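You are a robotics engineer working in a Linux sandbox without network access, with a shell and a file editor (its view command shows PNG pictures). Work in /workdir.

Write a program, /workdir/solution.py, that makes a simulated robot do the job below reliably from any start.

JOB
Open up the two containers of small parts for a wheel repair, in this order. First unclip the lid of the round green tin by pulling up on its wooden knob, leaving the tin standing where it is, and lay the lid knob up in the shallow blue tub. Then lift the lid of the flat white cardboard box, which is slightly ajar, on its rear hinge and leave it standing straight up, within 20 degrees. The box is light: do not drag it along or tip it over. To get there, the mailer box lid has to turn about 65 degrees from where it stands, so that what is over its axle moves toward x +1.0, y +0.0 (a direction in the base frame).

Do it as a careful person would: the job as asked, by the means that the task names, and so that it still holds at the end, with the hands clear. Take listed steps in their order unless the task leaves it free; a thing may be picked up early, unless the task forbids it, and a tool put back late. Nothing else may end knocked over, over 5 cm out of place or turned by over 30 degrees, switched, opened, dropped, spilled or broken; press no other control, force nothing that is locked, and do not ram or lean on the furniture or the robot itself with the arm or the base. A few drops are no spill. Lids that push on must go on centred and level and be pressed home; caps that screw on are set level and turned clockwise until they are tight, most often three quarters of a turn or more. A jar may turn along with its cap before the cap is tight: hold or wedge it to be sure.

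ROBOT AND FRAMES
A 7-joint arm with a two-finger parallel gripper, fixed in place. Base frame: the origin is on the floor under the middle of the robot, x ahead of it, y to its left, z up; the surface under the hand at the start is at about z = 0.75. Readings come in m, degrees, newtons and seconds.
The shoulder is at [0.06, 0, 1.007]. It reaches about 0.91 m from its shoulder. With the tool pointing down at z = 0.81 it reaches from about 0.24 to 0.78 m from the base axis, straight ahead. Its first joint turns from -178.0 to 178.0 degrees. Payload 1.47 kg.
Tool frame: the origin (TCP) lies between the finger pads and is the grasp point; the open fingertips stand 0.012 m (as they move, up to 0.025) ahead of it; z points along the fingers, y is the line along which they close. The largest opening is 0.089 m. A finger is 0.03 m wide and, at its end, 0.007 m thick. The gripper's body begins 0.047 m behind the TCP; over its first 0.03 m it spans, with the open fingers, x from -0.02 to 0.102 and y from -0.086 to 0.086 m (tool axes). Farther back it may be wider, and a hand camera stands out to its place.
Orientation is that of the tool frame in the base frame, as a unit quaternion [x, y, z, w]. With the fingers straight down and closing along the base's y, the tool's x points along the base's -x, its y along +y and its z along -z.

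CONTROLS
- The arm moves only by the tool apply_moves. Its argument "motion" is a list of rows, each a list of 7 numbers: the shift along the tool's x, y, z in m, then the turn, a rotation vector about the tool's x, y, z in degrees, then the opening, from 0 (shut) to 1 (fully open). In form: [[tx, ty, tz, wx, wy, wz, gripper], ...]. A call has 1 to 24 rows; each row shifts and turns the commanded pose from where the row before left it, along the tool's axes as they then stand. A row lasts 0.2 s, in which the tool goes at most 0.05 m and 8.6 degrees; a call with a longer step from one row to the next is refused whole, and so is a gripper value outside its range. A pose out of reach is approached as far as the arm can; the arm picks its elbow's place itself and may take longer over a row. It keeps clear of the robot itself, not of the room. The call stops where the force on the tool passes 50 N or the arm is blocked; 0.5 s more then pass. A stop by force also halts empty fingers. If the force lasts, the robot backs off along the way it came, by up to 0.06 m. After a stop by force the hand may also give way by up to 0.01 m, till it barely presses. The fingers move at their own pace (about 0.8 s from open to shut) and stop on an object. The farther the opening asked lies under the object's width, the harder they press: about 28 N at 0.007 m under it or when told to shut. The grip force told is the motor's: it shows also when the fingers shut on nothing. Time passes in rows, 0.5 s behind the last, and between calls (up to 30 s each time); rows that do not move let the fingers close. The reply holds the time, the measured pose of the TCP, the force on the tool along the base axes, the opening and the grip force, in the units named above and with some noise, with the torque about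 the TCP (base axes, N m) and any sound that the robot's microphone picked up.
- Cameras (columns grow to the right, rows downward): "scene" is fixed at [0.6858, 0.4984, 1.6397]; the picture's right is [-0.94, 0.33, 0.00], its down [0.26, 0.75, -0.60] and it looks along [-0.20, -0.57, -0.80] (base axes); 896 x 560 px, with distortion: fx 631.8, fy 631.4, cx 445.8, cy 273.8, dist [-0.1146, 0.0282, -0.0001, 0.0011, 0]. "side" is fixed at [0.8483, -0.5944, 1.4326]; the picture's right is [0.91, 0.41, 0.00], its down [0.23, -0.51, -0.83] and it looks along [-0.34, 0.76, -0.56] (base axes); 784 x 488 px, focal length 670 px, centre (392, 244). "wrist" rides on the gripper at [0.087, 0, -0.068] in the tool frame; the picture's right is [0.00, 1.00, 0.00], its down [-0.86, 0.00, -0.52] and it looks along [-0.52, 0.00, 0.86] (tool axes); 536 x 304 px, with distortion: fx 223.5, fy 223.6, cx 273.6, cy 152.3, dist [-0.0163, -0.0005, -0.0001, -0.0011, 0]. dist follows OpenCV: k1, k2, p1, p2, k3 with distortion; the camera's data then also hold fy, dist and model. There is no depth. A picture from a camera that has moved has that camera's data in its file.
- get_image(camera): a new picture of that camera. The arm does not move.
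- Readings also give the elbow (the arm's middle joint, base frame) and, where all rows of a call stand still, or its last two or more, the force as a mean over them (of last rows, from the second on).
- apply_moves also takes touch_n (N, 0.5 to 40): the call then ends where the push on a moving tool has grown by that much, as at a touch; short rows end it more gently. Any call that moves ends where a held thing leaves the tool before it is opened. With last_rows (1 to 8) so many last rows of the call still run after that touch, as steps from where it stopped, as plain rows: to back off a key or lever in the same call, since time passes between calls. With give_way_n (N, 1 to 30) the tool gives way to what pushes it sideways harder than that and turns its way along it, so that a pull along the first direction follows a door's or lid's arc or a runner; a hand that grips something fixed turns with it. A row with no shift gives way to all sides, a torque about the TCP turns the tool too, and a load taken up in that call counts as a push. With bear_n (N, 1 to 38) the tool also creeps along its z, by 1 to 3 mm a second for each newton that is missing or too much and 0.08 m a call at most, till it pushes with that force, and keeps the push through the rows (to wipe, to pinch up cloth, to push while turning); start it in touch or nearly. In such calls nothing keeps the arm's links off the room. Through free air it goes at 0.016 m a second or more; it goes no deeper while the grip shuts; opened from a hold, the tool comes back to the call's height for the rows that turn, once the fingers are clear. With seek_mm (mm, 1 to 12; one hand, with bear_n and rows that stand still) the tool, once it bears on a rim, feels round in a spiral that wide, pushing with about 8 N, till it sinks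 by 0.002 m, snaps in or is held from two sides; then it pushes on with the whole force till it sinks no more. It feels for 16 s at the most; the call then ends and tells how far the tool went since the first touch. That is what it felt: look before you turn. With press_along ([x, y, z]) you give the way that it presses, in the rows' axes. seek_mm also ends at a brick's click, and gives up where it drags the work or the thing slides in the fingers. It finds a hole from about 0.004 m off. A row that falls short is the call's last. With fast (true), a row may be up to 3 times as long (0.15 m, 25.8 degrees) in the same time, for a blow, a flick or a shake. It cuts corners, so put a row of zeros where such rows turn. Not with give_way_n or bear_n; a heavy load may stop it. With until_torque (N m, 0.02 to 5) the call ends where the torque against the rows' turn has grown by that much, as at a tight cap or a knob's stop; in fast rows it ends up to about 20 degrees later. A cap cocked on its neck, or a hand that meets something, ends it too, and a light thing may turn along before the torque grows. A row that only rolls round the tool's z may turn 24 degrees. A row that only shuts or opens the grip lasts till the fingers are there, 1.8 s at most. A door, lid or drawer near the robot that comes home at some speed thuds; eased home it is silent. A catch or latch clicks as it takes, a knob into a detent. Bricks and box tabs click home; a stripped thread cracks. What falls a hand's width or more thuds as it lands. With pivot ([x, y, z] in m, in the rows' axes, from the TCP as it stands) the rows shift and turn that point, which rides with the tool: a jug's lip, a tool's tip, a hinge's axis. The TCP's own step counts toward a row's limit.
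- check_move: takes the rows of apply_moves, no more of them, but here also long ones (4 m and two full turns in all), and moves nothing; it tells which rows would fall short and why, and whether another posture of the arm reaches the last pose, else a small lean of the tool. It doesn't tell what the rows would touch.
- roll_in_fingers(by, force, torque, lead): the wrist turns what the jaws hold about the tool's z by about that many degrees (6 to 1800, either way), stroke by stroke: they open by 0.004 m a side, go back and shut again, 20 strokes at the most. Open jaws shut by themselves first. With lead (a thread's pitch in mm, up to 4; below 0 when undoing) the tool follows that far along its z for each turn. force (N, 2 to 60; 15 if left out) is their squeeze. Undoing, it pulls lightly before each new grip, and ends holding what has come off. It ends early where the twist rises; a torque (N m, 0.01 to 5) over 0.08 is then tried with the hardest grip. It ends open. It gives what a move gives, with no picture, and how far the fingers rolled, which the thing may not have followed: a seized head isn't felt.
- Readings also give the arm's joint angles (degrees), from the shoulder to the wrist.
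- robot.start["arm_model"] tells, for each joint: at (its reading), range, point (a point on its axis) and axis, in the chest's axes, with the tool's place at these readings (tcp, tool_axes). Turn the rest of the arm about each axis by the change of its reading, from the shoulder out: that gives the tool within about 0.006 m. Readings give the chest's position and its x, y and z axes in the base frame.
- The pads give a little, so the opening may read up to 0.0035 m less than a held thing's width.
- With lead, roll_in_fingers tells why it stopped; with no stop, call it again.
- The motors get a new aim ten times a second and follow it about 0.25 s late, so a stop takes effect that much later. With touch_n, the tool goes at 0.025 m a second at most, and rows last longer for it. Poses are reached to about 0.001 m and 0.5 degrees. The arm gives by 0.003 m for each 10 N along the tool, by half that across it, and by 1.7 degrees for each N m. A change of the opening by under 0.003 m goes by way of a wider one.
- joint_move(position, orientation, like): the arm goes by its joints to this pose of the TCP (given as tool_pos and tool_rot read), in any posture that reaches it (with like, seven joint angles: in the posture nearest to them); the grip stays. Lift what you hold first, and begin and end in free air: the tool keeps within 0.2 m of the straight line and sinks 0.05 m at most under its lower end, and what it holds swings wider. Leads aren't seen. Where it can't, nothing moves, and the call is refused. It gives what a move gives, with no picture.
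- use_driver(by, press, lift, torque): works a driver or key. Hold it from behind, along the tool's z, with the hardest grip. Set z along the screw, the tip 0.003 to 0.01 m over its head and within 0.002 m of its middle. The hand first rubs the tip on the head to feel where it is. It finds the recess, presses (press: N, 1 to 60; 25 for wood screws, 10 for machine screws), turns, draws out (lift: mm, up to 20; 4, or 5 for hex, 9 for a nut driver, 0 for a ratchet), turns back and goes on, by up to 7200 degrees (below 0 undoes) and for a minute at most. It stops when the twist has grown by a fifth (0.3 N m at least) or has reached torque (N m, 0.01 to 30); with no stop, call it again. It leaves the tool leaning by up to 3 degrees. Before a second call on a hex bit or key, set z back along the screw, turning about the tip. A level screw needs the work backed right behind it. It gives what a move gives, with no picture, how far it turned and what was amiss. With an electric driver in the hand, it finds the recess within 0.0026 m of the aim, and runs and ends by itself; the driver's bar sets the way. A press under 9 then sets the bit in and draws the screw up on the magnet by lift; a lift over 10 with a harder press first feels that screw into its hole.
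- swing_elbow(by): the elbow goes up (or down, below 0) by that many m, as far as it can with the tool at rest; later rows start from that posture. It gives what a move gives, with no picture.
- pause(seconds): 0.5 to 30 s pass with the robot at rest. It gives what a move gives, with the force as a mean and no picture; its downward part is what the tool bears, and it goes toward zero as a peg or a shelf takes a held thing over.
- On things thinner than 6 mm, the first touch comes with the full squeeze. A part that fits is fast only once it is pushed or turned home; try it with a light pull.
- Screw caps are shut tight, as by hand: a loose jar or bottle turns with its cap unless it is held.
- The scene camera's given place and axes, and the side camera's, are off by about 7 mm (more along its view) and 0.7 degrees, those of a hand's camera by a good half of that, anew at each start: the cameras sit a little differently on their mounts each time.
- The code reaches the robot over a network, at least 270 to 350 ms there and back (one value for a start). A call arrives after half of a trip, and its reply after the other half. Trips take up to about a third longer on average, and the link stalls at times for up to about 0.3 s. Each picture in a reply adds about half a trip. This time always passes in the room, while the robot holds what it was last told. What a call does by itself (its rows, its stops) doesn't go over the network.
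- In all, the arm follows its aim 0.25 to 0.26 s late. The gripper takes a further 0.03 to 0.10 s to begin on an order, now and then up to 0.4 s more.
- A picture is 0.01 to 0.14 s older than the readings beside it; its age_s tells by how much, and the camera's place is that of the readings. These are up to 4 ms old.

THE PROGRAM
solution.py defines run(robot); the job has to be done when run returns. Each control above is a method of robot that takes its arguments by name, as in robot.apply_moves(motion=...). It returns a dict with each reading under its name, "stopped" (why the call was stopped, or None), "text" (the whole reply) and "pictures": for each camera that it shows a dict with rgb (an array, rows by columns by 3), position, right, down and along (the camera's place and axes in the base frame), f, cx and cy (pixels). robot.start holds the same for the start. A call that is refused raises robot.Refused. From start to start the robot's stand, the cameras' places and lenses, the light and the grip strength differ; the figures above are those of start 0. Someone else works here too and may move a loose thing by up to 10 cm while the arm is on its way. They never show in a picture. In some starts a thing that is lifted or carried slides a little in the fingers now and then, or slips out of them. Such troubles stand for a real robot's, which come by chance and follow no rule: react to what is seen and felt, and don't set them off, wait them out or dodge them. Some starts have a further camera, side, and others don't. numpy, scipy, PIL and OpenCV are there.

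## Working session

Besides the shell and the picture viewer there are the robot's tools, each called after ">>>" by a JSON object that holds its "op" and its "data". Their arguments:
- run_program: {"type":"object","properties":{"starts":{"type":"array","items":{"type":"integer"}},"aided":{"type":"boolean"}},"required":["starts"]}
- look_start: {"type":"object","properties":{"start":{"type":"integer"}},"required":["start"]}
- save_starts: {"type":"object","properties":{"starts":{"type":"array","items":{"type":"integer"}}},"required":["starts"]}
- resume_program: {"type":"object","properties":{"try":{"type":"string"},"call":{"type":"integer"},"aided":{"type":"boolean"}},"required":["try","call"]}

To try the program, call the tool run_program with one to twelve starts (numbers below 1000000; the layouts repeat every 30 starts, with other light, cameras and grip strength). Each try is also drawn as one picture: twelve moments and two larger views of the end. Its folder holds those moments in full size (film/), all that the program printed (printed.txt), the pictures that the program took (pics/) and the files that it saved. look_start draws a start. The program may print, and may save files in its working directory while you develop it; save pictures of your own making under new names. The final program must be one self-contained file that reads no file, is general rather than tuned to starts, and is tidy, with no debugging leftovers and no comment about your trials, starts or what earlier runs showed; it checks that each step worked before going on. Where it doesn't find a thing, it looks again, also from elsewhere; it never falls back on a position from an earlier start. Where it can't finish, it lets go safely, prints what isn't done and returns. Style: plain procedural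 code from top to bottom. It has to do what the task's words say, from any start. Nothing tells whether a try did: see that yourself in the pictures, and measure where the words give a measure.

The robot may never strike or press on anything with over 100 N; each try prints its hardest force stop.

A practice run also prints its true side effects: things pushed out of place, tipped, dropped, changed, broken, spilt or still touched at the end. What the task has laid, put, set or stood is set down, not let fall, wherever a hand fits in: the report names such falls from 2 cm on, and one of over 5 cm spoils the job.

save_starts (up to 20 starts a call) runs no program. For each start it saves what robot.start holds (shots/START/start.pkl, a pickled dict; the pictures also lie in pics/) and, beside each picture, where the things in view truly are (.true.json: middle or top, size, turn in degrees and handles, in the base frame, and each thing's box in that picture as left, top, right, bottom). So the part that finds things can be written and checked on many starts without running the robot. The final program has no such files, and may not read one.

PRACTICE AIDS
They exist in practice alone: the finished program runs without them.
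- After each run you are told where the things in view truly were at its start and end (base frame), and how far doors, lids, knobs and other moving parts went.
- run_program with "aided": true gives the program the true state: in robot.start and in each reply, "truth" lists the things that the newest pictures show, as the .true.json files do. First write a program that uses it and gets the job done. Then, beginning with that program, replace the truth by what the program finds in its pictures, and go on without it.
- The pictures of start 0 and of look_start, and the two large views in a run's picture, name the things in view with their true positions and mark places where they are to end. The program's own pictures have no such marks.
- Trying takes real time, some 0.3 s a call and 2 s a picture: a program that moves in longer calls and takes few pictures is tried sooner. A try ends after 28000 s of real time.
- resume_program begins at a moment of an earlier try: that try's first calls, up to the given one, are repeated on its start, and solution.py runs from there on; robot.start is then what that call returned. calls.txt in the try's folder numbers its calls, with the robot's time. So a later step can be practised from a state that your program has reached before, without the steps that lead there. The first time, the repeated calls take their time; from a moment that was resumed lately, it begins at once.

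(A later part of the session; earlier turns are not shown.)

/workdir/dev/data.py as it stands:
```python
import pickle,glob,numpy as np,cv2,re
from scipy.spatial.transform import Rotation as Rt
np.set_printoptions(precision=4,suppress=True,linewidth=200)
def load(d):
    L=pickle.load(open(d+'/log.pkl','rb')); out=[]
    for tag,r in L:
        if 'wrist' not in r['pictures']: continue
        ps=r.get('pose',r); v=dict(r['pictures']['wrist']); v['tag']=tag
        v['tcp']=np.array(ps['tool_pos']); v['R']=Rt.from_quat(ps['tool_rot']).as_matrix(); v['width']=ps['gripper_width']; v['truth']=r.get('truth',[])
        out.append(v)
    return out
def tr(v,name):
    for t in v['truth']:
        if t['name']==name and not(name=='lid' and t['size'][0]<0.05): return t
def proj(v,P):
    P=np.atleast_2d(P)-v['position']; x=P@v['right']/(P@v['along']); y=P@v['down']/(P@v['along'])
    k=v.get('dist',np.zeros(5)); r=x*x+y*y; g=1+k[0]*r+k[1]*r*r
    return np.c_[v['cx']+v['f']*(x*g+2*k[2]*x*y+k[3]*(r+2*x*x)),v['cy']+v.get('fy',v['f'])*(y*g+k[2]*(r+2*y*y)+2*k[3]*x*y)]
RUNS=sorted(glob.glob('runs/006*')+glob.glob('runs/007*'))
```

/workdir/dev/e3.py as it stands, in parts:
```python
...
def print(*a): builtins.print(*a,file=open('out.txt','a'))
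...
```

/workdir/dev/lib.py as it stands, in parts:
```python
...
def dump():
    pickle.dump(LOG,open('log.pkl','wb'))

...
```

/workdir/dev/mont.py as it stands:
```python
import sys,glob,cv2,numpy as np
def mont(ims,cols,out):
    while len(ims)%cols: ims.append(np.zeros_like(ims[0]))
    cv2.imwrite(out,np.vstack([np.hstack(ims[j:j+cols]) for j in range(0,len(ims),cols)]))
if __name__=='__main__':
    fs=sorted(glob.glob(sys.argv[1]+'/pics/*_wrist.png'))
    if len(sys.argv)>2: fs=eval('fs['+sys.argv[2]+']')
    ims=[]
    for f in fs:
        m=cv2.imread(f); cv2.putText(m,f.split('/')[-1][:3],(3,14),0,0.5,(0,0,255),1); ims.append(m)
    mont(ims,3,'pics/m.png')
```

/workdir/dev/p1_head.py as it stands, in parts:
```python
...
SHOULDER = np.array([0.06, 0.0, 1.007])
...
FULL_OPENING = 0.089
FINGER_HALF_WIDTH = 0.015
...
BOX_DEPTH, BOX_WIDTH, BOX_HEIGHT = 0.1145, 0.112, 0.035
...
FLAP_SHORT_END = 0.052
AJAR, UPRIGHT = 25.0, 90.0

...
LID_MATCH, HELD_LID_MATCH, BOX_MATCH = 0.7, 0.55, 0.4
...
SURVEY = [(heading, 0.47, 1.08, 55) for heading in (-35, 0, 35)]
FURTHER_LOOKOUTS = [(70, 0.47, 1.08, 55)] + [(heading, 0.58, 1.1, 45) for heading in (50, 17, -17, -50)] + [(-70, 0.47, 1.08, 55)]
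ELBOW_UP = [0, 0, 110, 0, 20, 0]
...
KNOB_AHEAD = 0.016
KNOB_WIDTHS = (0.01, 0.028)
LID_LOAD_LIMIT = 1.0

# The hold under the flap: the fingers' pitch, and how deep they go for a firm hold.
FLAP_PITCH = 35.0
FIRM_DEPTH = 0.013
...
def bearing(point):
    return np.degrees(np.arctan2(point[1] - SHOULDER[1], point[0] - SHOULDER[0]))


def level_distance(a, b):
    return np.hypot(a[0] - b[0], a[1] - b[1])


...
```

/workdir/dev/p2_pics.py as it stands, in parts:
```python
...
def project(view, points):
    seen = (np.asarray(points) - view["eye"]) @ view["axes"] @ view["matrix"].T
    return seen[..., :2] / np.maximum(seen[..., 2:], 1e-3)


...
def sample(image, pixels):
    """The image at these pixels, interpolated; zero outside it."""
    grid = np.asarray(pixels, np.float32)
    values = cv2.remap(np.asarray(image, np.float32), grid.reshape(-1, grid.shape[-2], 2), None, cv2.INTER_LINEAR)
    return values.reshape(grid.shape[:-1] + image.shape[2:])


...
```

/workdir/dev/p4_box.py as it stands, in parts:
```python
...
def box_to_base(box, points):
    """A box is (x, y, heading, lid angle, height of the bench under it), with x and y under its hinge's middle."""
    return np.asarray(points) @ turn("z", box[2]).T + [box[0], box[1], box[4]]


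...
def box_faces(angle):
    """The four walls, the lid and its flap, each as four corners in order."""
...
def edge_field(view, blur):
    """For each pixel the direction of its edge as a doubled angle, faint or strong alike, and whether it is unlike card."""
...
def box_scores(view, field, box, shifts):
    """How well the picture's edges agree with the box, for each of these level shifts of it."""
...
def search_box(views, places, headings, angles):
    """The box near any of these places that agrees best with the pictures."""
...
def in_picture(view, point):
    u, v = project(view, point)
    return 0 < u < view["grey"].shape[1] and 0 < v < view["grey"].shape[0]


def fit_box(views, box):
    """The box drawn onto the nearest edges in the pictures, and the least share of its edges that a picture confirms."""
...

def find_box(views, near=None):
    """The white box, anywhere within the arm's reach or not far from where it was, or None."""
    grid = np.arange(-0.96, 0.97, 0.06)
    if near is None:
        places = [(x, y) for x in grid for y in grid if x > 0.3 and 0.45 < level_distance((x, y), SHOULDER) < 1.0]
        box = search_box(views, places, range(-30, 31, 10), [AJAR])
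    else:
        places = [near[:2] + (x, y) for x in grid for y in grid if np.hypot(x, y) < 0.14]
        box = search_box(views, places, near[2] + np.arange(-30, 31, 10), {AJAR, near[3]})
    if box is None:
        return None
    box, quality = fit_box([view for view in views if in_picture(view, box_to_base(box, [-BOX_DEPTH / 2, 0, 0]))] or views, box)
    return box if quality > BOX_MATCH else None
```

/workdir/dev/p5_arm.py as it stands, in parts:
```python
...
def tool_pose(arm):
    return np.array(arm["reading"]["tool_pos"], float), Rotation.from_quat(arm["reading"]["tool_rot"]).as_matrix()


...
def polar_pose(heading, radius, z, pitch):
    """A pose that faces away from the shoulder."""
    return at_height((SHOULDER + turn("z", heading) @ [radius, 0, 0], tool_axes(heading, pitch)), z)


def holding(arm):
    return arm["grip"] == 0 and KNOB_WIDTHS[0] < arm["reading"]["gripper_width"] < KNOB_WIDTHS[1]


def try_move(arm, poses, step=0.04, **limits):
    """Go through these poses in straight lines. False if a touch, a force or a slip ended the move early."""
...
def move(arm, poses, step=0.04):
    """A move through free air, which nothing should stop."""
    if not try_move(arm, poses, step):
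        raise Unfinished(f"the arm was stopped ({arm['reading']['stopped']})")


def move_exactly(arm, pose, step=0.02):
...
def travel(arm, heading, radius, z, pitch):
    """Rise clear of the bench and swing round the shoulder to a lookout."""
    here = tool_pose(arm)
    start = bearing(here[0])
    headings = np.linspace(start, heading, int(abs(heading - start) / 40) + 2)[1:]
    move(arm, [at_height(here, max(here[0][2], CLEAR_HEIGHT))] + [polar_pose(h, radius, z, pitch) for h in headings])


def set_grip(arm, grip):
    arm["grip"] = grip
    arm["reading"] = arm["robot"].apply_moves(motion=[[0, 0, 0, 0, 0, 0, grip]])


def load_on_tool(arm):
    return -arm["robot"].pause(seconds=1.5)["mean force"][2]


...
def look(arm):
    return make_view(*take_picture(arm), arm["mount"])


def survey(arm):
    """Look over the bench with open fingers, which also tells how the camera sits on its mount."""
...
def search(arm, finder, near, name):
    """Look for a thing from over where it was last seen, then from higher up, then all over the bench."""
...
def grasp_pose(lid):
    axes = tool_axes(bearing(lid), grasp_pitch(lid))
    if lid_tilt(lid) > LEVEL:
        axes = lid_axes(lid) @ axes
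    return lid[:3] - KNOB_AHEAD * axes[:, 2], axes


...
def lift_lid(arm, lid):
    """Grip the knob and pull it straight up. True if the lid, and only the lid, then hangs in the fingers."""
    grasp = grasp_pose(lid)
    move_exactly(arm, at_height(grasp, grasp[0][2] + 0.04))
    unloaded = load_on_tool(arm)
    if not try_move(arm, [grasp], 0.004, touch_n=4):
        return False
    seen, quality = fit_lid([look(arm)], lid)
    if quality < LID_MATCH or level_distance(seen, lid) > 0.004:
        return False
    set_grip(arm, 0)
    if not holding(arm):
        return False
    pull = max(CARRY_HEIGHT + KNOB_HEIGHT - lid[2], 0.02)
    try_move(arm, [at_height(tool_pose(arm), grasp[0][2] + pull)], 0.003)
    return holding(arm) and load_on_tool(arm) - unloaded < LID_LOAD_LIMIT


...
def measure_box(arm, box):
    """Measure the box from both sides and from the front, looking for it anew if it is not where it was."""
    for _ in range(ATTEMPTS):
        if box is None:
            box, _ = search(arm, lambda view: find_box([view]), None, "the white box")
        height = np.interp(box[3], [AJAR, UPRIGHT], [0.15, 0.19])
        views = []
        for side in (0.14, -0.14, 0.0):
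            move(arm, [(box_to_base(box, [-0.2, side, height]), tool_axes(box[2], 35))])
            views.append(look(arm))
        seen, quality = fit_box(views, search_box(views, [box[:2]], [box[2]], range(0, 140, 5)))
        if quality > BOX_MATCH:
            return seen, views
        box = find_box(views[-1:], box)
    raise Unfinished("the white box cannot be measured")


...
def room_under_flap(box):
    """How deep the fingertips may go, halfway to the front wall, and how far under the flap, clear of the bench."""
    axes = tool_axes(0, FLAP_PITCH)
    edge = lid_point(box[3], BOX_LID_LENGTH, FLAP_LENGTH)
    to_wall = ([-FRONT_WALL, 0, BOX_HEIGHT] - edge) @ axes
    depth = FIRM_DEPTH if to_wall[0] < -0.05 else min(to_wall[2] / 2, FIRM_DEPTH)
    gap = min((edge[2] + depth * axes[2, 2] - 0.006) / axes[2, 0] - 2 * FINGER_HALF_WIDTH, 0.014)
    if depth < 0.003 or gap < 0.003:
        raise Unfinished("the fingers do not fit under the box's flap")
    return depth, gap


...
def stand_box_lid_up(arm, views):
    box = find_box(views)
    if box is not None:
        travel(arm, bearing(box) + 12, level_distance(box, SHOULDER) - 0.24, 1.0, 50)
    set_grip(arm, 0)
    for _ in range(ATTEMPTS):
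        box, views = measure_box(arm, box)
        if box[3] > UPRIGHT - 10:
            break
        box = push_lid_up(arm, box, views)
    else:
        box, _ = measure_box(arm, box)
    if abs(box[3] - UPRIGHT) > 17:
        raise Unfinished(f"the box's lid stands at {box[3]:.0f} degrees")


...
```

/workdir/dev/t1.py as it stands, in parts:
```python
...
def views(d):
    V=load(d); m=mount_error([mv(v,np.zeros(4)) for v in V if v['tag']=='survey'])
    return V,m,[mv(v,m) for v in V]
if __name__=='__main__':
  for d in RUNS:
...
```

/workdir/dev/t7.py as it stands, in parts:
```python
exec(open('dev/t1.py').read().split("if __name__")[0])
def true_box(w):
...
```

```bash
cd /workdir; ls dev; cat > dev/hook.py <<'E'


# ================================================================ development harness
import pickle, time, builtins
np.set_printoptions(precision=4, suppress=True, linewidth=200)
LOG = []
def say(*a): builtins.print(*a, file=open("out.txt", "a"))
class Spy:
    def __init__(s, robot): s.r = robot; s.start = robot.start; s.Refused = robot.Refused; s.last = robot.start; s.tag = "survey"
    def __getattr__(s, name):
        def call(**kw):
            r = getattr(s.r, name)(**kw)
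            if name == "get_image":
                r["pose"] = s.last; LOG.append((s.tag, r))
            elif "tool_pos" in r:
                s.last = r
                if r.get("stopped") or r.get("heard"): say("   ", name, r["time"], r["tool_pos"], r.get("stopped") and r["stopped"][:90], r.get("heard"), r["ft_force"], r["gripper_width"])
            return r
        return call
SPY = []
def traced(name, tag=False):
    f = globals()[name]
    def g(*a, **k):
        if tag: old = SPY[0].tag; SPY[0].tag = name
        r = f(*a, **k)
        if tag: SPY[0].tag = old
        o = tuple(x for x in r if not isinstance(x, (dict, list))) if isinstance(r, tuple) else (None if isinstance(r, list) else r)
        say(SPY[0].last["time"], len(LOG), name, o)
        return r
    globals()[name] = g
for n in ("measure_lid", "lift_lid", "lay_in_tub", "measure_box", "push_lid_up", "search"): traced(n, True)
for n in ("fit_lid", "find_tub", "fit_box", "load_on_tool", "lies_in_tub", "room_under_flap", "mount_error"): traced(n)
real_run = run
def run(robot):
    SPY.append(Spy(robot)); LOG.append(("start", robot.start))
    try: (dev_run if "dev_run" in globals() else real_run)(SPY[0])
    finally: pickle.dump(LOG, open("log.pkl", "wb"))
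E
cat > dev/build.sh <<'E'
#!/bin/bash
cd /workdir
cat dev/p1_head.py dev/p2_pics.py dev/p3_find.py dev/p4_box.py dev/p5_arm.py "$@" > solution.py
python3 -c "import ast;ast.parse(open('solution.py').read())" && wc -l solution.py
E
chmod +x dev/build.sh
cat > dev/x1.py <<'E'

def dev_run(robot):
    arm = {"robot": robot, "reading": robot.start, "grip": 1.0, "mount": np.zeros(4)}
    survey(arm); robot.tag="far"
    for l in FURTHER_LOOKOUTS:
        travel(arm,*l); look(arm); say(l, tool_pose(arm)[0]-polar_pose(*l)[0], arm["reading"]["joint angles"])
    travel(arm,0,0.6,1.05,80); a=tool_pose(arm); say('before',a[0])
    say(try_move(arm,[(a[0]+[0.25,0,0],a[1])]), arm["reading"]["text"])
    b=tool_pose(arm); say('out',b[0])
    say(try_move(arm,[a]), tool_pose(arm)[0]-a[0], arm["reading"]["text"])
    say(try_move(arm,[a]), tool_pose(arm)[0]-a[0])
    say([load_on_tool(arm) for _ in range(6)])
E
dev/build.sh dev/hook.py dev/x1.py
```

```text
data.py
e1.py
e2.py
e3.py
lib.py
mont.py
p1_head.py
p2_pics.py
p3_find.py
p4_box.py
p5_arm.py
t1.py
t2.py
t3.py
t4.py
t5.py
t6.py
t7.py
879 solution.py
```

>>> {"op": "run_program", "data": {"starts": [6,7], "aided": true}}

```text
start 6: the program ran to its end; ended at 58 s after 30 calls; force stops 0; side effects: none; picture: runs/008_start6/film.png
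truly, at the start (base frame, m): screw tin middle [0.4, 0.35, 0.77], turned -90.0 degrees; mailer box lid middle [0.765, 0.081, 0.812], turned to 25.0 degrees (shut 0.0, open 170.0); orange ball middle [0.525, 0.08, 0.785], turned -90.0 degrees; wheel brush middle [0.52, -0.025, 0.767], turned -10.0 degrees; parts dish middle [0.525, 0.08, 0.767], turned -90.0 degrees; red spare wheel middle [0.54, -0.11, 0.758], turned -90.0 degrees; blue spare wheel middle [0.51, 0.215, 0.758], turned -90.0 degrees; wood offcut middle [0.653, -0.14, 0.751], turned -50.0 degrees; spare battery pack middle [0.525, -0.265, 0.763], turned -66.0 degrees
truly, at the end (base frame, m): screw tin middle [0.4, 0.35, 0.77], turned -90.0 degrees; mailer box lid middle [0.765, 0.081, 0.812], turned to 25.0 degrees (shut 0.0, open 170.0); orange ball middle [0.525, 0.08, 0.785], turned -90.0 degrees; o-ring middle [0.742, 0.057, 0.753], turned -90.0 degrees; wheel brush middle [0.52, -0.025, 0.767], turned -10.0 degrees; mailer box middle [0.771, 0.081, 0.767], turned -90.0 degrees; o-ring middle [0.745, 0.11, 0.753], turned -90.0 degrees; parts dish middle [0.525, 0.08, 0.767], turned -90.0 degrees; wood offcut middle [0.653, -0.14, 0.751], turned -50.0 degrees; red spare wheel middle [0.54, -0.11, 0.758], turned -90.0 degrees; hex key middle [0.63, -0.22, 0.752], turned -85.0 degrees; blue spare wheel middle [0.51, 0.215, 0.758], turned -90.0 degrees; spare battery pack middle [0.525, -0.265, 0.763], turned -66.0 degrees; wood offcut middle [0.631, -0.303, 0.751], turned -90.0 degrees; white spare wheel middle [0.535, 0.29, 0.758], turned -90.0 degrees; stubby screwdriver middle [0.62, 0.33, 0.766], turned -80.0 degrees
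truly, parts that move: mailer box lid turns from 0 (shut) to 170 (open) degrees: 25 at the start, 25 to 25 on the way, 25 at the end; charger start button slides from 0 (shut) to 2 (open) mm: -0 at the start, -0 to -0 on the way, -0 at the end; stand arm turns from 0 (shut) to 90 (open) degrees: 0 at the start, 0 to 0 on the way, 0 at the end; bench scale tare button slides from 0 (shut) to 2 (open) mm: -0 at the start, -0 to -0 on the way, -0 at the end

start 7: the program ran to its end; ended at 60 s after 30 calls; force stops 0; side effects: none; picture: runs/008_start7/film.png
truly, at the start (base frame, m): screw tin middle [0.4, 0.3, 0.77], turned -90.0 degrees; mailer box lid middle [0.765, 0.031, 0.812], turned to 25.0 degrees (shut 0.0, open 170.0); spare battery pack middle [0.525, -0.315, 0.763], turned -66.0 degrees; red spare wheel middle [0.54, -0.16, 0.758], turned -90.0 degrees; wheel brush middle [0.52, -0.075, 0.767], turned -10.0 degrees; charger start button middle [0.533, -0.489, 0.785], slid to -0.0 (shut 0.0, open 0.002); pack charger middle [0.562, -0.45, 0.774], turned -90.0 degrees; hex key middle [0.63, -0.27, 0.752], turned -85.0 degrees; wood offcut middle [0.631, -0.353, 0.751], turned -90.0 degrees; wood offcut middle [0.653, -0.19, 0.751], turned -50.0 degrees; orange ball middle [0.525, 0.03, 0.785], turned -90.0 degrees
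truly, at the end (base frame, m): screw tin middle [0.4, 0.3, 0.77], turned -90.0 degrees; mailer box lid middle [0.765, 0.031, 0.812], turned to 25.0 degrees (shut 0.0, open 170.0); orange ball middle [0.525, 0.03, 0.785], turned -90.0 degrees; o-ring middle [0.742, 0.007, 0.753], turned -90.0 degrees; o-ring middle [0.75, 0.032, 0.753], turned -90.0 degrees; mailer box middle [0.771, 0.031, 0.767], turned -90.0 degrees; o-ring middle [0.745, 0.06, 0.753], turned -90.0 degrees; parts dish middle [0.525, 0.03, 0.767], turned -90.0 degrees; wheel brush middle [0.52, -0.075, 0.767], turned -10.0 degrees; o-ring middle [0.795, 0.015, 0.753], turned -90.0 degrees; wood offcut middle [0.653, -0.19, 0.751], turned -50.0 degrees; red spare wheel middle [0.54, -0.16, 0.758], turned -90.0 degrees; blue spare wheel middle [0.51, 0.165, 0.758], turned -90.0 degrees; white spare wheel middle [0.535, 0.24, 0.758], turned -90.0 degrees; hex key middle [0.63, -0.27, 0.752], turned -85.0 degrees; stubby screwdriver middle [0.62, 0.28, 0.766], turned -80.0 degrees
truly, parts that move: mailer box lid turns from 0 (shut) to 170 (open) degrees: 25 at the start, 25 to 25 on the way, 25 at the end; charger start button slides from 0 (shut) to 2 (open) mm: -0 at the start, -0 to -0 on the way, -0 at the end; stand arm turns from 0 (shut) to 90 (open) degrees: 0 at the start, 0 to 0 on the way, 0 at the end; bench scale tare button slides from 0 (shut) to 2 (open) mm: -0 at the start, -0 to -0 on the way, -0 at the end
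```

```bash
cd /workdir; cut -c1-700 runs/008_start6/out.txt; tail -1 runs/008_start7/out.txt; python3 dev/mont.py runs/008_start6 '1:'
```

```text
12.2 4 mount_error [ 0.0005  0.0041  0.0033 -0.2632]
(70, 0.47, 1.08, 55) [-0.0007 -0.0027  0.0012] [51.7, -27.7, 16.5, 137.8, 14.9, 34.3, -11.0]
(50, 0.58, 1.1, 45) [ 0.0035  0.0012 -0.0027] [36.6, -7.6, 13.0, 124.2, 5.8, 18.3, -4.7]
(17, 0.58, 1.1, 45) [-0.0013  0.0018  0.001 ] [17.2, -8.2, 0.0, 124.6, -0.2, 18.5, 0.3]
(-17, 0.58, 1.1, 45) [-0.0058 -0.0013  0.0036] [0.5, -9.7, -17.5, 125.1, -6.6, 19.1, 4.6]
(-50, 0.58, 1.1, 45) [0.0047 0.0014 0.0031] [-19.1, -9.1, -29.8, 124.0, -13.1, 18.9, 10.1]
(-70, 0.47, 1.08, 55) [-0.0037 -0.0014  0.0004] [-35.7, -30.3, -30.8, 136.4, -27.3, 37.1, 19.4]
before [ 0.6633 -0.0007  1.0452]
True time: 39.9
tool_pos: [0.7663, -0.0006, 1.0471]
tool_rot: [0.996, 0.0, 0.085, 0.001]
ft_force: [0.4, 0.5, 0.5]
torque: [-0.02, -0.04, 0.01]
gripper_width: 0.0888
finger_force: 0.1
joint angles: [0.8, 55.8, -4.0, 21.8, 3.4, 92.7, -0.7]
elbow: [0.3336, -0.0025, 1.1308]
out of reach, approached as far as the arm can: row 3 (row 3: the arm is stretched; short by 0.008 m and 0.0 degrees)
joints allow a turn about the tool's z of: [180.0, -180.0]
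chest position: [0.0002, -0.0, 1.007]
chest axes: [[1.0, 0.0, 0.0], [0.0, 1.0, 0.0], [0.0, 0.0, 1.0]]
out [ 0.7663 -0.0006  1.0471]
True [ 0.0001 -0.0016 -0.004 ] time: 42.4
tool_pos: [0.6634, -0.0023, 1.0412]
tool_rot: [0.996, 0.0, 0.085, 0.001]
ft_force: [0.3, 0.3, -0.5]
torque: [-0.01, 0.02, -0.01]
gripper_width: 0.0888
finger_force: 0.1
joint angles: [3.9, 17.0, -4.9, 85.8, 1.6, 67.5, -1.1]
elbow: [0.1953, 0.0045, 1.2716]
joints allow a turn about the tool's z of: [180.0, -180.0]
chest position: [0.0002, -0.0, 1.007]
chest axes: [[1.0, 0.0, 0.0], [0.0, 1.0, 0.0], [0.0, 0.0, 1.0]]
True [-0.0002  0.0006  0.0008]
45.8 10 load_on_tool 0.05
48.1 10 load_on_tool -0.21
50.6 10 load_on_tool 0.2
53.0 10 load_on_tool -0.01
55.4 10 load_on_tool 0.05
57.8 10 load_on_tool 0.06
[0.05, -0.21, 0.2, -0.01, 0.05, 0.06]
[-0.13, -0.06, -0.02, -0.02, 0.12, 0.02]
```

View /workdir/pics/m.png

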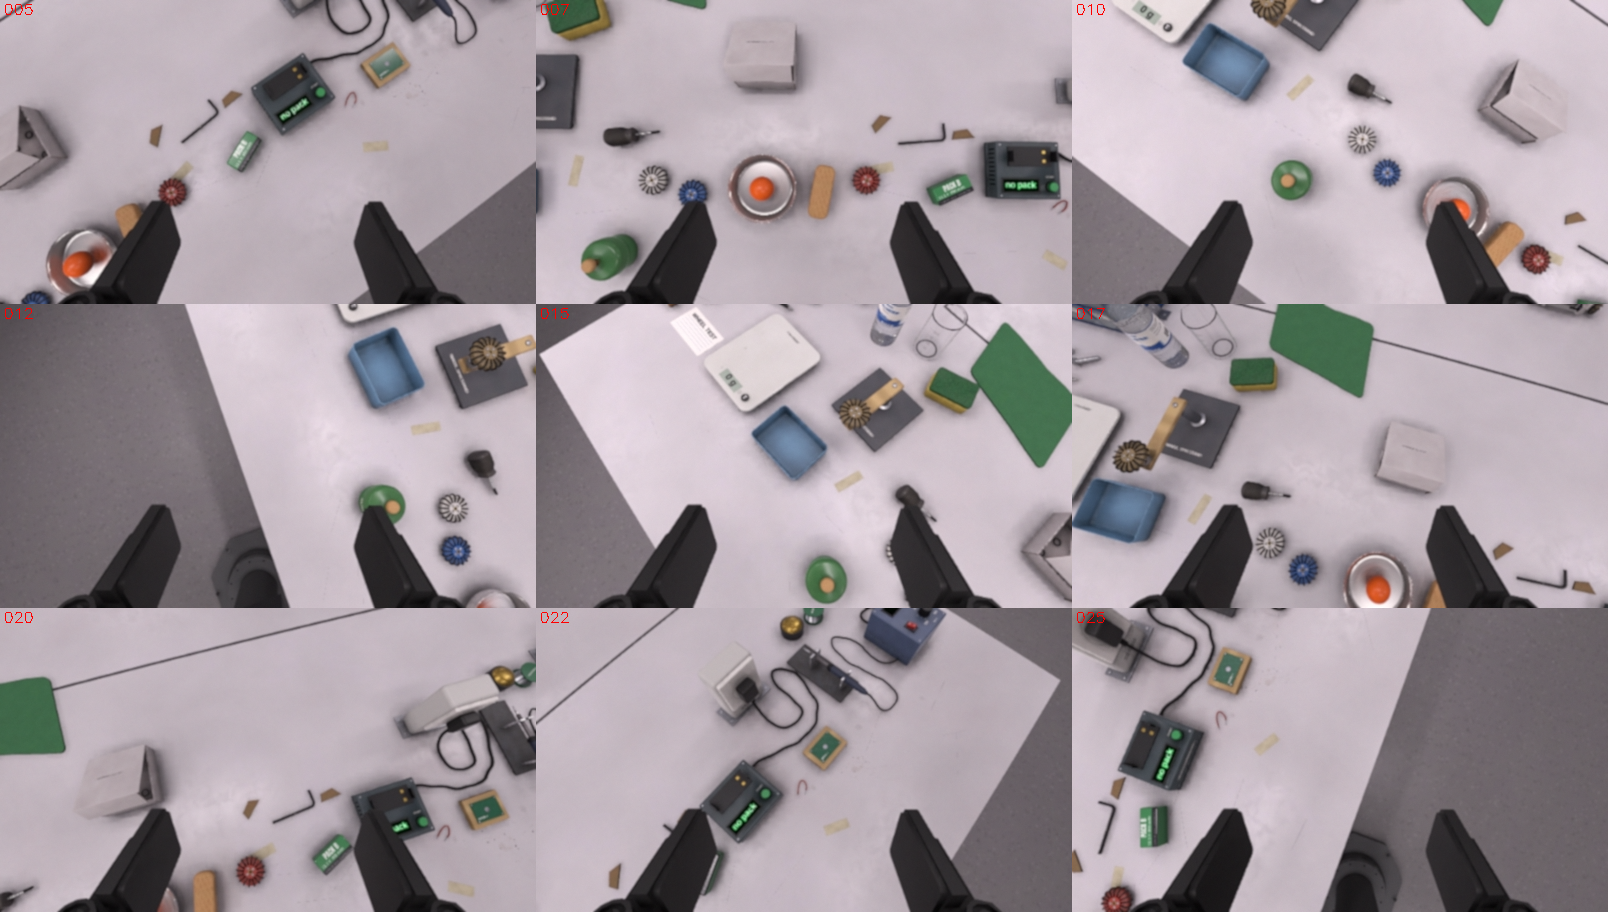

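```bash
cd /workdir; nproc; cat > dev/t8.py <<'E'
import os; os.environ['OMP_NUM_THREADS']='1'; os.environ['OPENBLAS_NUM_THREADS']='1'
exec(open('dev/t1.py').read().split("if __name__")[0])
cv2.setNumThreads(1)
def job(d):
    V,m,W=views(d); out=[]
    t=[tr(w,'mailer box lid') for w in W if tr(w,'mailer box lid')][0]; tb=np.array([t['pivot'][0],t['centre'][1]])
    grid = np.arange(-0.96, 0.97, 0.06)
    places = [(x, y) for x in grid for y in grid if x > 0.3 and 0.45 < level_distance((x, y), SHOULDER) < 1.0]
    for i,w in enumerate(W):
        if w['tag'] not in('survey','far','tub','tin1','placed'): continue
        b=search_box([w],places,range(-30,31,10),[25])
        if b is None: continue
        b,q=fit_box([w],b)
        sc=box_scores(w,edge_field(w,1.0),b,np.zeros((1,3)))[0]
        pts=box_to_base(b,box_faces(b[3]).reshape(-1,3))
        whole=np.mean(sample(w['clear'],project(w,pts))>0.99)
        out.append((int(np.linalg.norm(b[:2]-tb)<0.04),round(float(sc),2),round(float(q),2),round(float(whole),2),round(b[3]),d[-8:],i,w['tag']))
    return out
from multiprocessing import Pool
R=sum(Pool(4).map(job,RUNS+sorted(glob.glob('runs/008*'))),[])
for r in sorted(R,key=lambda r:(r[0],-r[1]))[:14]: print(r)
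print()
for r in sorted([r for r in R if r[0]],key=lambda r:r[1]): print(r[:5],r[6:],end=' ')
E
time python3 dev/t8.py
```

```text
2
(0, 0.56, 0.7, 1.0, -4, '8_start7', 5, 'far')
(0, 0.44, 0.64, 0.5, -5, '8_start7', 8, 'far')
(0, 0.42, 0.49, 1.0, 14, '8_start6', 5, 'far')
(0, 0.41, 0.49, 0.71, 18, '7_start4', 4, 'tub')
(0, 0.39, 0.48, 0.79, 17, '_start20', 4, 'tub')
(0, 0.39, 0.43, 0.79, 15, '_start20', 12, 'placed')
(0, 0.37, 0.47, 0.58, 14, '_start17', 4, 'tub')
(0, 0.37, 0.45, 0.79, 15, '_start42', 12, 'placed')
(0, 0.36, 0.47, 0.58, 16, '7_start4', 12, 'placed')
(0, 0.36, 0.44, 0.79, 15, '_start42', 4, 'tub')
(0, 0.35, 0.46, 0.71, 17, '7_start3', 4, 'tub')
(0, 0.35, 0.41, 0.58, 16, '7_start3', 12, 'placed')
(0, 0.35, 0.56, 0.71, 13, '8_start7', 4, 'far')
(0, 0.34, 0.45, 0.58, 15, '_start17', 12, 'placed')

(1, 0.4, 0.51, 1.0, 22) (2, 'survey') (1, 0.42, 0.62, 0.92, 24) (6, 'far') (1, 0.44, 0.54, 1.0, 23) (2, 'survey') (1, 0.45, 0.78, 0.58, 22) (1, 'survey') (1, 0.45, 0.6, 1.0, 19) (2, 'survey') (1, 0.45, 0.8, 0.58, 22) (1, 'survey') (1, 0.45, 0.58, 1.0, 22) (2, 'survey') (1, 0.47, 0.64, 1.0, 23) (2, 'survey') (1, 0.47, 0.76, 0.58, 24) (3, 'survey') (1, 0.48, 0.58, 1.0, 20) (2, 'survey') (1, 0.48, 0.65, 1.0, 21) (3, 'survey') (1, 0.49, 0.64, 1.0, 21) (3, 'survey') (1, 0.49, 0.64, 1.0, 21) (3, 'survey') (1, 0.49, 0.76, 0.96, 23) (7, 'far') (1, 0.5, 0.67, 0.67, 24) (3, 'survey') (1, 0.5, 0.62, 0.58, 24) (1, 'survey') (1, 0.51, 0.75, 0.67, 24) (3, 'survey') (1, 0.51, 0.73, 0.79, 22) (1, 'survey') (1, 0.51, 0.71, 0.79, 22) (1, 'survey') (1, 0.52, 0.74, 0.67, 24) (1, 'survey') (1, 0.52, 0.76, 1.0, 21) (3, 'survey') (1, 0.52, 0.77, 0.67, 24) (1, 'survey') (1, 0.52, 0.75, 0.79, 22) (1, 'survey') (1, 0.52, 0.75, 1.0, 23) (2, 'survey') (1, 0.53, 0.85, 0.75, 30) (2, 'survey')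 (1, 0.53, 0.7, 0.79, 24) (3, 'survey') (1, 0.53, 0.72, 1.0, 24) (2, 'survey') (1, 0.54, 0.73, 1.0, 24) (2, 'survey') (1, 0.54, 0.77, 0.79, 24) (3, 'survey') (1, 0.54, 0.73, 1.0, 23) (7, 'far') (1, 0.55, 0.8, 0.79, 24) (3, 'survey') (1, 0.55, 0.74, 0.79, 24) (1, 'survey') (1, 0.55, 0.78, 0.79, 24) (1, 'survey') (1, 0.55, 0.8, 1.0, 21) (6, 'far') (1, 0.56, 0.76, 1.0, 24) (2, 'survey') (1, 0.56, 0.73, 1.0, 24) (3, 'survey') (1, 0.61, 0.78, 1.0, 24) (1, 'survey') 
real	0m43.213s
user	1m23.546s
sys	0m0.782s
```

```bash
cd /workdir; python3 - <<'E'
p='/workdir/dev/p4_box.py'; s=open(p).read()
s=s[:s.index('def find_box')]+'''def find_box(views, near=None):
    """The white box, ajar anywhere within the arm's reach or at any angle not far from where it was, or None."""
    grid = np.arange(-0.96, 0.97, 0.06)
    if near is None:
        places = [(x, y) for x in grid for y in grid if x > 0.3 and 0.45 < level_distance((x, y), SHOULDER) < 1.0]
        box = search_box(views, places, range(-30, 31, 10), [AJAR])
    else:
        places = [near[:2] + (x, y) for x in grid for y in grid if np.hypot(x, y) < 0.15]
        box = search_box(views, places, near[2] + np.arange(-30, 31, 10), np.arange(AJAR, 100, 10))
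    if box is None:
        return None
    box, quality = fit_box([view for view in views if in_picture(view, box_to_base(box, [-BOX_DEPTH / 2, 0, 0]))], box)
    return box if quality > BOX_MATCH and box[3] > LEAST_AJAR else None
'''
open(p,'w').write(s)
p='/workdir/dev/p1_head.py'; s=open(p).read()
s=s.replace('AJAR, UPRIGHT = 25.0, 90.0','LEAST_AJAR, AJAR, UPRIGHT = 18.0, 25.0, 90.0')
s=s.replace('[(70, 0.47, 1.08, 55)] + [(heading, 0.58, 1.1, 45) for heading in (50, 17, -17, -50)] + [(-70, 0.47, 1.08, 55)]','[(heading, 0.58, 1.1, 45) for heading in (50, 17, -17, -50)]')
s=s.replace('LID_LOAD_LIMIT = 1.0','LID_LOAD_LIMIT = 1.2')
open(p,'w').write(s)
p='/workdir/dev/p5_arm.py'; s=open(p).read()
s=s.replace('''    """A move through free air, which nothing should stop."""
    if not try_move(arm, poses, step):
''','''    """A move through free air, which nothing should stop but the loss of what is held."""
    held = holding(arm)
    if not try_move(arm, poses, step) and holding(arm) == held:
''')
s=s.replace('''        if box is None:
            box, _ = search(arm, lambda view: find_box([view]), None, "the white box")
        height''','''        height''')
s=s.replace('''        box = find_box(views[-1:], box)
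''','''        box, _ = search(arm, lambda view: find_box([view], box), box, "the white box")
''')
s=s.replace('''    if box is not None:
        travel(arm, bearing(box) + 12, level_distance(box, SHOULDER) - 0.24, 1.0, 50)
''','''    if box is None:
        box, _ = search(arm, lambda view: find_box([view]), None, "the white box")
    travel(arm, bearing(box) + 12, level_distance(box, SHOULDER) - 0.24, 1.0, 50)
''')
open(p,'w').write(s)
E
dev/build.sh dev/hook.py
```

```text
867 solution.py
```

>>> {"op": "run_program", "data": {"starts": [8,53], "aided": true}}

```text
start 8: the program ran to its end; ended at 128 s after 68 calls; force stops 0; side effects: none; picture: runs/009_start8/film.png
truly, at the start (base frame, m): screw tin middle [0.45, 0.25, 0.77], turned -90.0 degrees; mailer box lid middle [0.815, -0.019, 0.812], turned to 25.0 degrees (shut 0.0, open 170.0); wheel brush middle [0.57, -0.125, 0.767], turned -10.0 degrees; red spare wheel middle [0.59, -0.21, 0.758], turned -90.0 degrees; spare battery pack middle [0.575, -0.365, 0.763], turned -66.0 degrees; orange ball middle [0.575, -0.02, 0.785], turned -90.0 degrees
truly, at the end (base frame, m): screw tin middle [0.45, 0.253, 0.77], turned -90.0 degrees; mailer box lid middle [0.878, -0.019, 0.855], turned to 91.0 degrees (shut 0.0, open 170.0); orange ball middle [0.575, -0.02, 0.785], turned -90.0 degrees; parts dish middle [0.575, -0.02, 0.767], turned -90.0 degrees; wheel brush middle [0.57, -0.125, 0.767], turned -10.0 degrees; blue spare wheel middle [0.56, 0.115, 0.758], turned -90.0 degrees; o-ring middle [0.793, -0.043, 0.753], turned -90.0 degrees; o-ring middle [0.796, 0.01, 0.753], turned -90.0 degrees; o-ring middle [0.801, -0.018, 0.753], turned -90.0 degrees; mailer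 box middle [0.823, -0.019, 0.767], turned -90.0 degrees; red spare wheel middle [0.59, -0.21, 0.758], turned -90.0 degrees; o-ring middle [0.836, 0.0, 0.753], turned -90.0 degrees; o-ring middle [0.846, -0.035, 0.753], turned -90.0 degrees; white spare wheel middle [0.585, 0.19, 0.758], turned -90.0 degrees; wood offcut middle [0.703, -0.24, 0.751], turned -50.0 degrees; stubby screwdriver middle [0.67, 0.23, 0.766], turned -80.0 degrees
truly, parts that move: mailer box lid turns from 0 (shut) to 170 (open) degrees: 25 at the start, 25 to 91 on the way, 91 at the end; charger start button slides from 0 (shut) to 2 (open) mm: -0 at the start, -0 to -0 on the way, -0 at the end; stand arm turns from 0 (shut) to 90 (open) degrees: 0 at the start, 0 to 0 on the way, 0 at the end; bench scale tare button slides from 0 (shut) to 2 (open) mm: -0 at the start, -0 to -0 on the way, -0 at the end
Done: lay the tin's lid in the tub.
Done: stand the box's lid upright.

start 53: the program ran to its end; ended at 122 s after 65 calls; force stops 0; side effects: none; picture: runs/009_start53/film.png
truly, at the start (base frame, m): screw tin middle [0.4, 0.3, 0.77], turned -90.0 degrees; mailer box lid middle [0.765, 0.031, 0.812], turned to 25.0 degrees (shut 0.0, open 170.0); lid middle [0.4, 0.3, 0.798], turned -90.0 degrees; white spare wheel middle [0.535, 0.24, 0.758], turned -90.0 degrees; blue spare wheel middle [0.51, 0.165, 0.758], turned -90.0 degrees; stubby screwdriver middle [0.62, 0.28, 0.766], turned -80.0 degrees; orange ball middle [0.525, 0.03, 0.785], turned -90.0 degrees; brown spare wheel middle [0.61, 0.48, 0.857], turned -90.0 degrees; parts dish middle [0.525, 0.03, 0.767], turned -90.0 degrees; stand arm middle [0.661, 0.48, 0.826], turned to 0.0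 degrees (shut 0.0, open 90.0); sponge tub middle [0.505, 0.535, 0.767], turned -86.0 degrees; wheel brush middle [0.52, -0.075, 0.767], turned -10.0 degrees
truly, at the end (base frame, m): screw tin middle [0.401, 0.302, 0.77], turned -92.0 degrees; mailer box lid middle [0.827, 0.031, 0.855], turned to 90.5 degrees (shut 0.0, open 170.0); orange ball middle [0.525, 0.03, 0.785], turned -90.0 degrees; parts dish middle [0.525, 0.03, 0.767], turned -90.0 degrees; wheel brush middle [0.52, -0.075, 0.767], turned -10.0 degrees; blue spare wheel middle [0.51, 0.165, 0.758], turned -90.0 degrees; o-ring middle [0.743, 0.007, 0.753], turned -90.0 degrees; o-ring middle [0.746, 0.06, 0.753], turned -90.0 degrees; o-ring middle [0.751, 0.032, 0.753], turned -90.0 degrees; mailer box middle [0.772, 0.031, 0.767], turned -90.0 degrees; red spare wheel middle [0.54, -0.16, 0.758], turned -90.0 degrees; o-ring middle [0.786, 0.05, 0.753], turned -90.0 degrees; o-ring middle [0.796, 0.015, 0.753], turned -90.0 degrees; white spare wheel middle [0.535, 0.24, 0.758], turned -90.0 degrees; wood offcut middle [0.653, -0.19, 0.751], turned -50.0 degrees; stubby screwdriver middle [0.62, 0.28, 0.766], turned -80.0 degrees
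truly, parts that move: mailer box lid turns from 0 (shut) to 170 (open) degrees: 25 at the start, 25 to 90.5 on the way, 90.5 at the end; stand arm turns from 0 (shut) to 90 (open) degrees: 0 at the start, 0 to 0 on the way, 0 at the end; charger start button slides from 0 (shut) to 2 (open) mm: -0 at the start, -0 to -0 on the way, -0 at the end; bench scale tare button slides from 0 (shut) to 2 (open) mm: -0 at the start, -0 to -0 on the way, -0 at the end
Done: lay the tin's lid in the tub.
Done: stand the box's lid upright.
```

```bash
cd /workdir; cut -c1-200 runs/009_start8/out.txt; python3 dev/mont.py runs/009_start8 '4:'
```

```text
12.9 4 mount_error [-0.0031  0.0015  0.0047 -0.2121]
12.9 4 find_tub None
12.9 4 find_tub [ 0.5547  0.4862 93.998 ]
16.9 5 find_tub [ 0.5552  0.4848 94.2723]
16.9 5 search (array([ 0.5552,  0.4848, 94.2723]),)
16.9 5 fit_lid (array([ 0.4494,  0.2503,  0.8136, -0.3762, -0.6375]), np.float64(0.993103448275862))
22.7 6 fit_lid (array([ 0.4499,  0.2502,  0.8142, -0.0428,  0.1122]), np.float64(0.990990990990991))
22.7 6 search (array([ 0.4499,  0.2502,  0.8142, -0.0428,  0.1122]),)
24.9 7 fit_lid (array([ 0.4496,  0.2503,  0.8131, -0.415 ,  0.5298]), np.float64(1.0))
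24.9 7 fit_lid (array([ 0.4498,  0.2503,  0.8137, -0.3   ,  0.3462]), np.float64(0.9908088235294118))
24.9 7 measure_lid (array([ 0.4498,  0.2503,  0.8137, -0.3   ,  0.3462]),)
24.9 7 find_tub None
24.9 7 lies_in_tub False
29.5 7 load_on_tool -0.01
32.5 8 fit_lid (array([ 0.4494,  0.2498,  0.8134, -0.3418,  0.3422]), np.float64(0.9375))
    apply_moves 34.6 [0.444, 0.2485, 0.8298] None pop [-1.1, 0.1, 3.9] 0.0209
39.6 8 load_on_tool 0.23
39.6 8 lift_lid True
39.6 9 fit_lid (array([ 0.4501,  0.252 ,  0.8354, -0.1612,  0.2333]), np.float64(0.8909090909090909))
43.9 10 find_tub [ 0.5534  0.4838 94.3368]
43.9 10 fit_lid (array([0.5545, 0.4856, 0.8409, 0.652 , 1.0009]), np.float64(0.8432835820895522))
    apply_moves 49.4 [0.5503, 0.4797, 0.8088] stopped in row 18: the force on the tool changed by as much as was asked; the commanded po None [0.5, 0.8, 0.8] 0.0209
49.4 10 lay_in_tub [ 0.5534  0.4838 94.3368]
53.7 11 fit_lid (array([ 0.5554,  0.4865,  0.7906,  0.0537, -0.8437]), np.float64(0.8295454545454546))
53.7 11 search (array([ 0.5554,  0.4865,  0.7906,  0.0537, -0.8437]),)
56.5 12 fit_lid (array([0.5554, 0.4861, 0.7925, 0.0685, 0.2514]), np.float64(0.9416342412451362))
56.5 12 fit_lid (array([0.5554, 0.4862, 0.7926, 0.0593, 0.1073]), np.float64(0.9006928406466512))
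56.5 12 measure_lid (array([0.5554, 0.4862, 0.7926, 0.0593, 0.1073]),)
56.5 12 find_tub [ 0.5531  0.4839 94.2511]
56.5 12 lies_in_tub True
56.5 12 fit_box (array([ 0.8814, -0.0187, -0.1917, 23.9533,  0.7498]), np.float64(0.6951871657754011))
74.8 15 fit_box (array([ 0.8797, -0.0195, -0.318 , 24.4278,  0.7503]), np.float64(0.67))
74.8 15 measure_box (array([ 0.8797, -0.0195, -0.318 , 24.4278,  0.7503]),)
74.8 15 room_under_flap (np.float64(0.007922417490897537), 0.014)
78.3 16 fit_box (array([ 0.8797, -0.0196, -0.2332, 24.6188,  0.7499]), np.float64(0.65))
88.9 16 push_lid_up [ 0.8797 -0.0196 -0.2332 44.6188  0.7499]
97.2 19 fit_box (array([ 0.8803, -0.0197, -0.198 , 45.5054,  0.7494]), np.float64(0.6148867313915858))
97.2 19 measure_box (array([ 0.8803, -0.0197, -0.198 , 45.5054,  0.7494]),)
97.2 19 room_under_flap (0.013, 0.014)
100.5 20 fit_box (array([ 0.8807, -0.0204, -0.3427, 45.4873,  0.7488]), np.float64(0.6343042071197411))
115.8 20 push_lid_up [ 0.8807 -0.0204 -0.3427 90.      0.7488]
124.4 23 fit_box (array([ 0.8805, -0.0191, -0.3064, 90.812 ,  0.7488]), np.float64(0.728744939271255))
124.4 23 measure_box (array([ 0.8805, -0.0191, -0.3064, 90.812 ,  0.7488]),)
```

View /workdir/runs/009_start8/film.png

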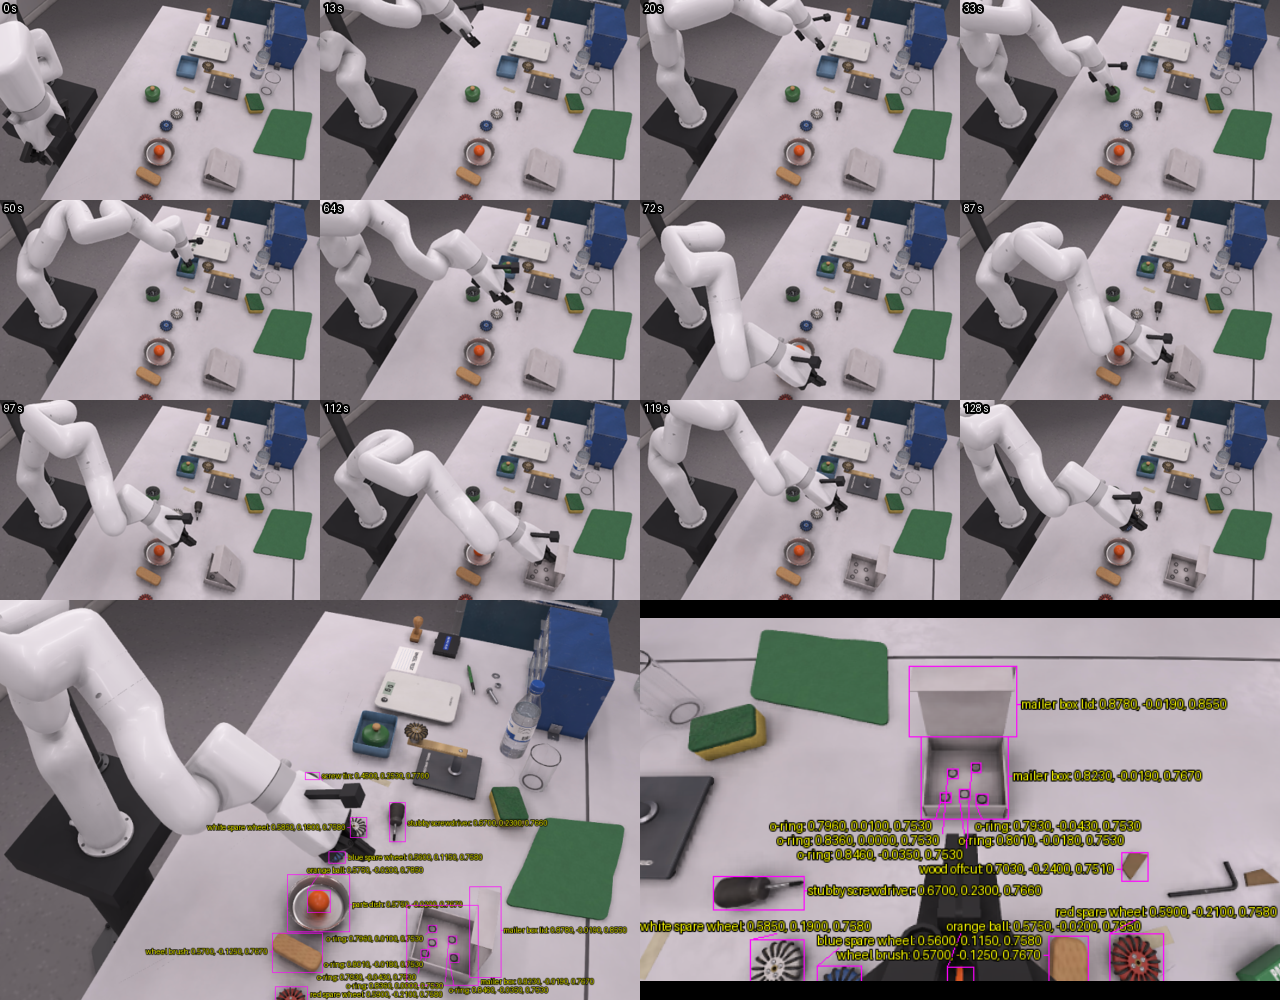

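```bash
cd /workdir; python3 - <<'E'
p='/workdir/dev/p1_head.py'; s=open(p).read()
s=s.replace('FLAP_PITCH = 35.0','FLAP_PITCH = 40.0')
open(p,'w').write(s)
p='/workdir/dev/p5_arm.py'; s=open(p).read()
s=s.replace('''    set_grip(arm, 0)
    if not holding(arm):
        return False
''','''    move_exactly(arm, grasp_pose(np.append(seen[:2], lid[2:])), 0.003)
    for opening in (KNOB_WIDTH + 0.005, KNOB_WIDTH - 0.001, 0):
        set_grip(arm, opening / FULL_OPENING)
    if not holding(arm):
        return False
''').replace('2 * FINGER_HALF_WIDTH, 0.014)','2 * FINGER_HALF_WIDTH, 0.013)').replace('KNOB_WIDTHS[0] < arm["reading"]["gripper_width"] < KNOB_WIDTHS[1]','0.5 < arm["reading"]["gripper_width"] / KNOB_WIDTH < 1.35')
open(p,'w').write(s)
p='/workdir/dev/p1_head.py'; s=open(p).read()
s=s.replace('KNOB_WIDTHS = (0.01, 0.028)','KNOB_WIDTH = 0.0208')
open(p,'w').write(s)
p='/workdir/dev/hook.py'; s=open(p).read()
s=s.replace('''if r.get("stopped") or r.get("heard"): say("   ", name,''','''if r.get("stopped") or r.get("heard") or len(kw.get("motion",[]))==1: say("   ", name,''').replace('r["gripper_width"])','r["gripper_width"], r["finger_force"])')
open(p,'w').write(s)
E
dev/build.sh dev/hook.py
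```

```text
869 solution.py
```

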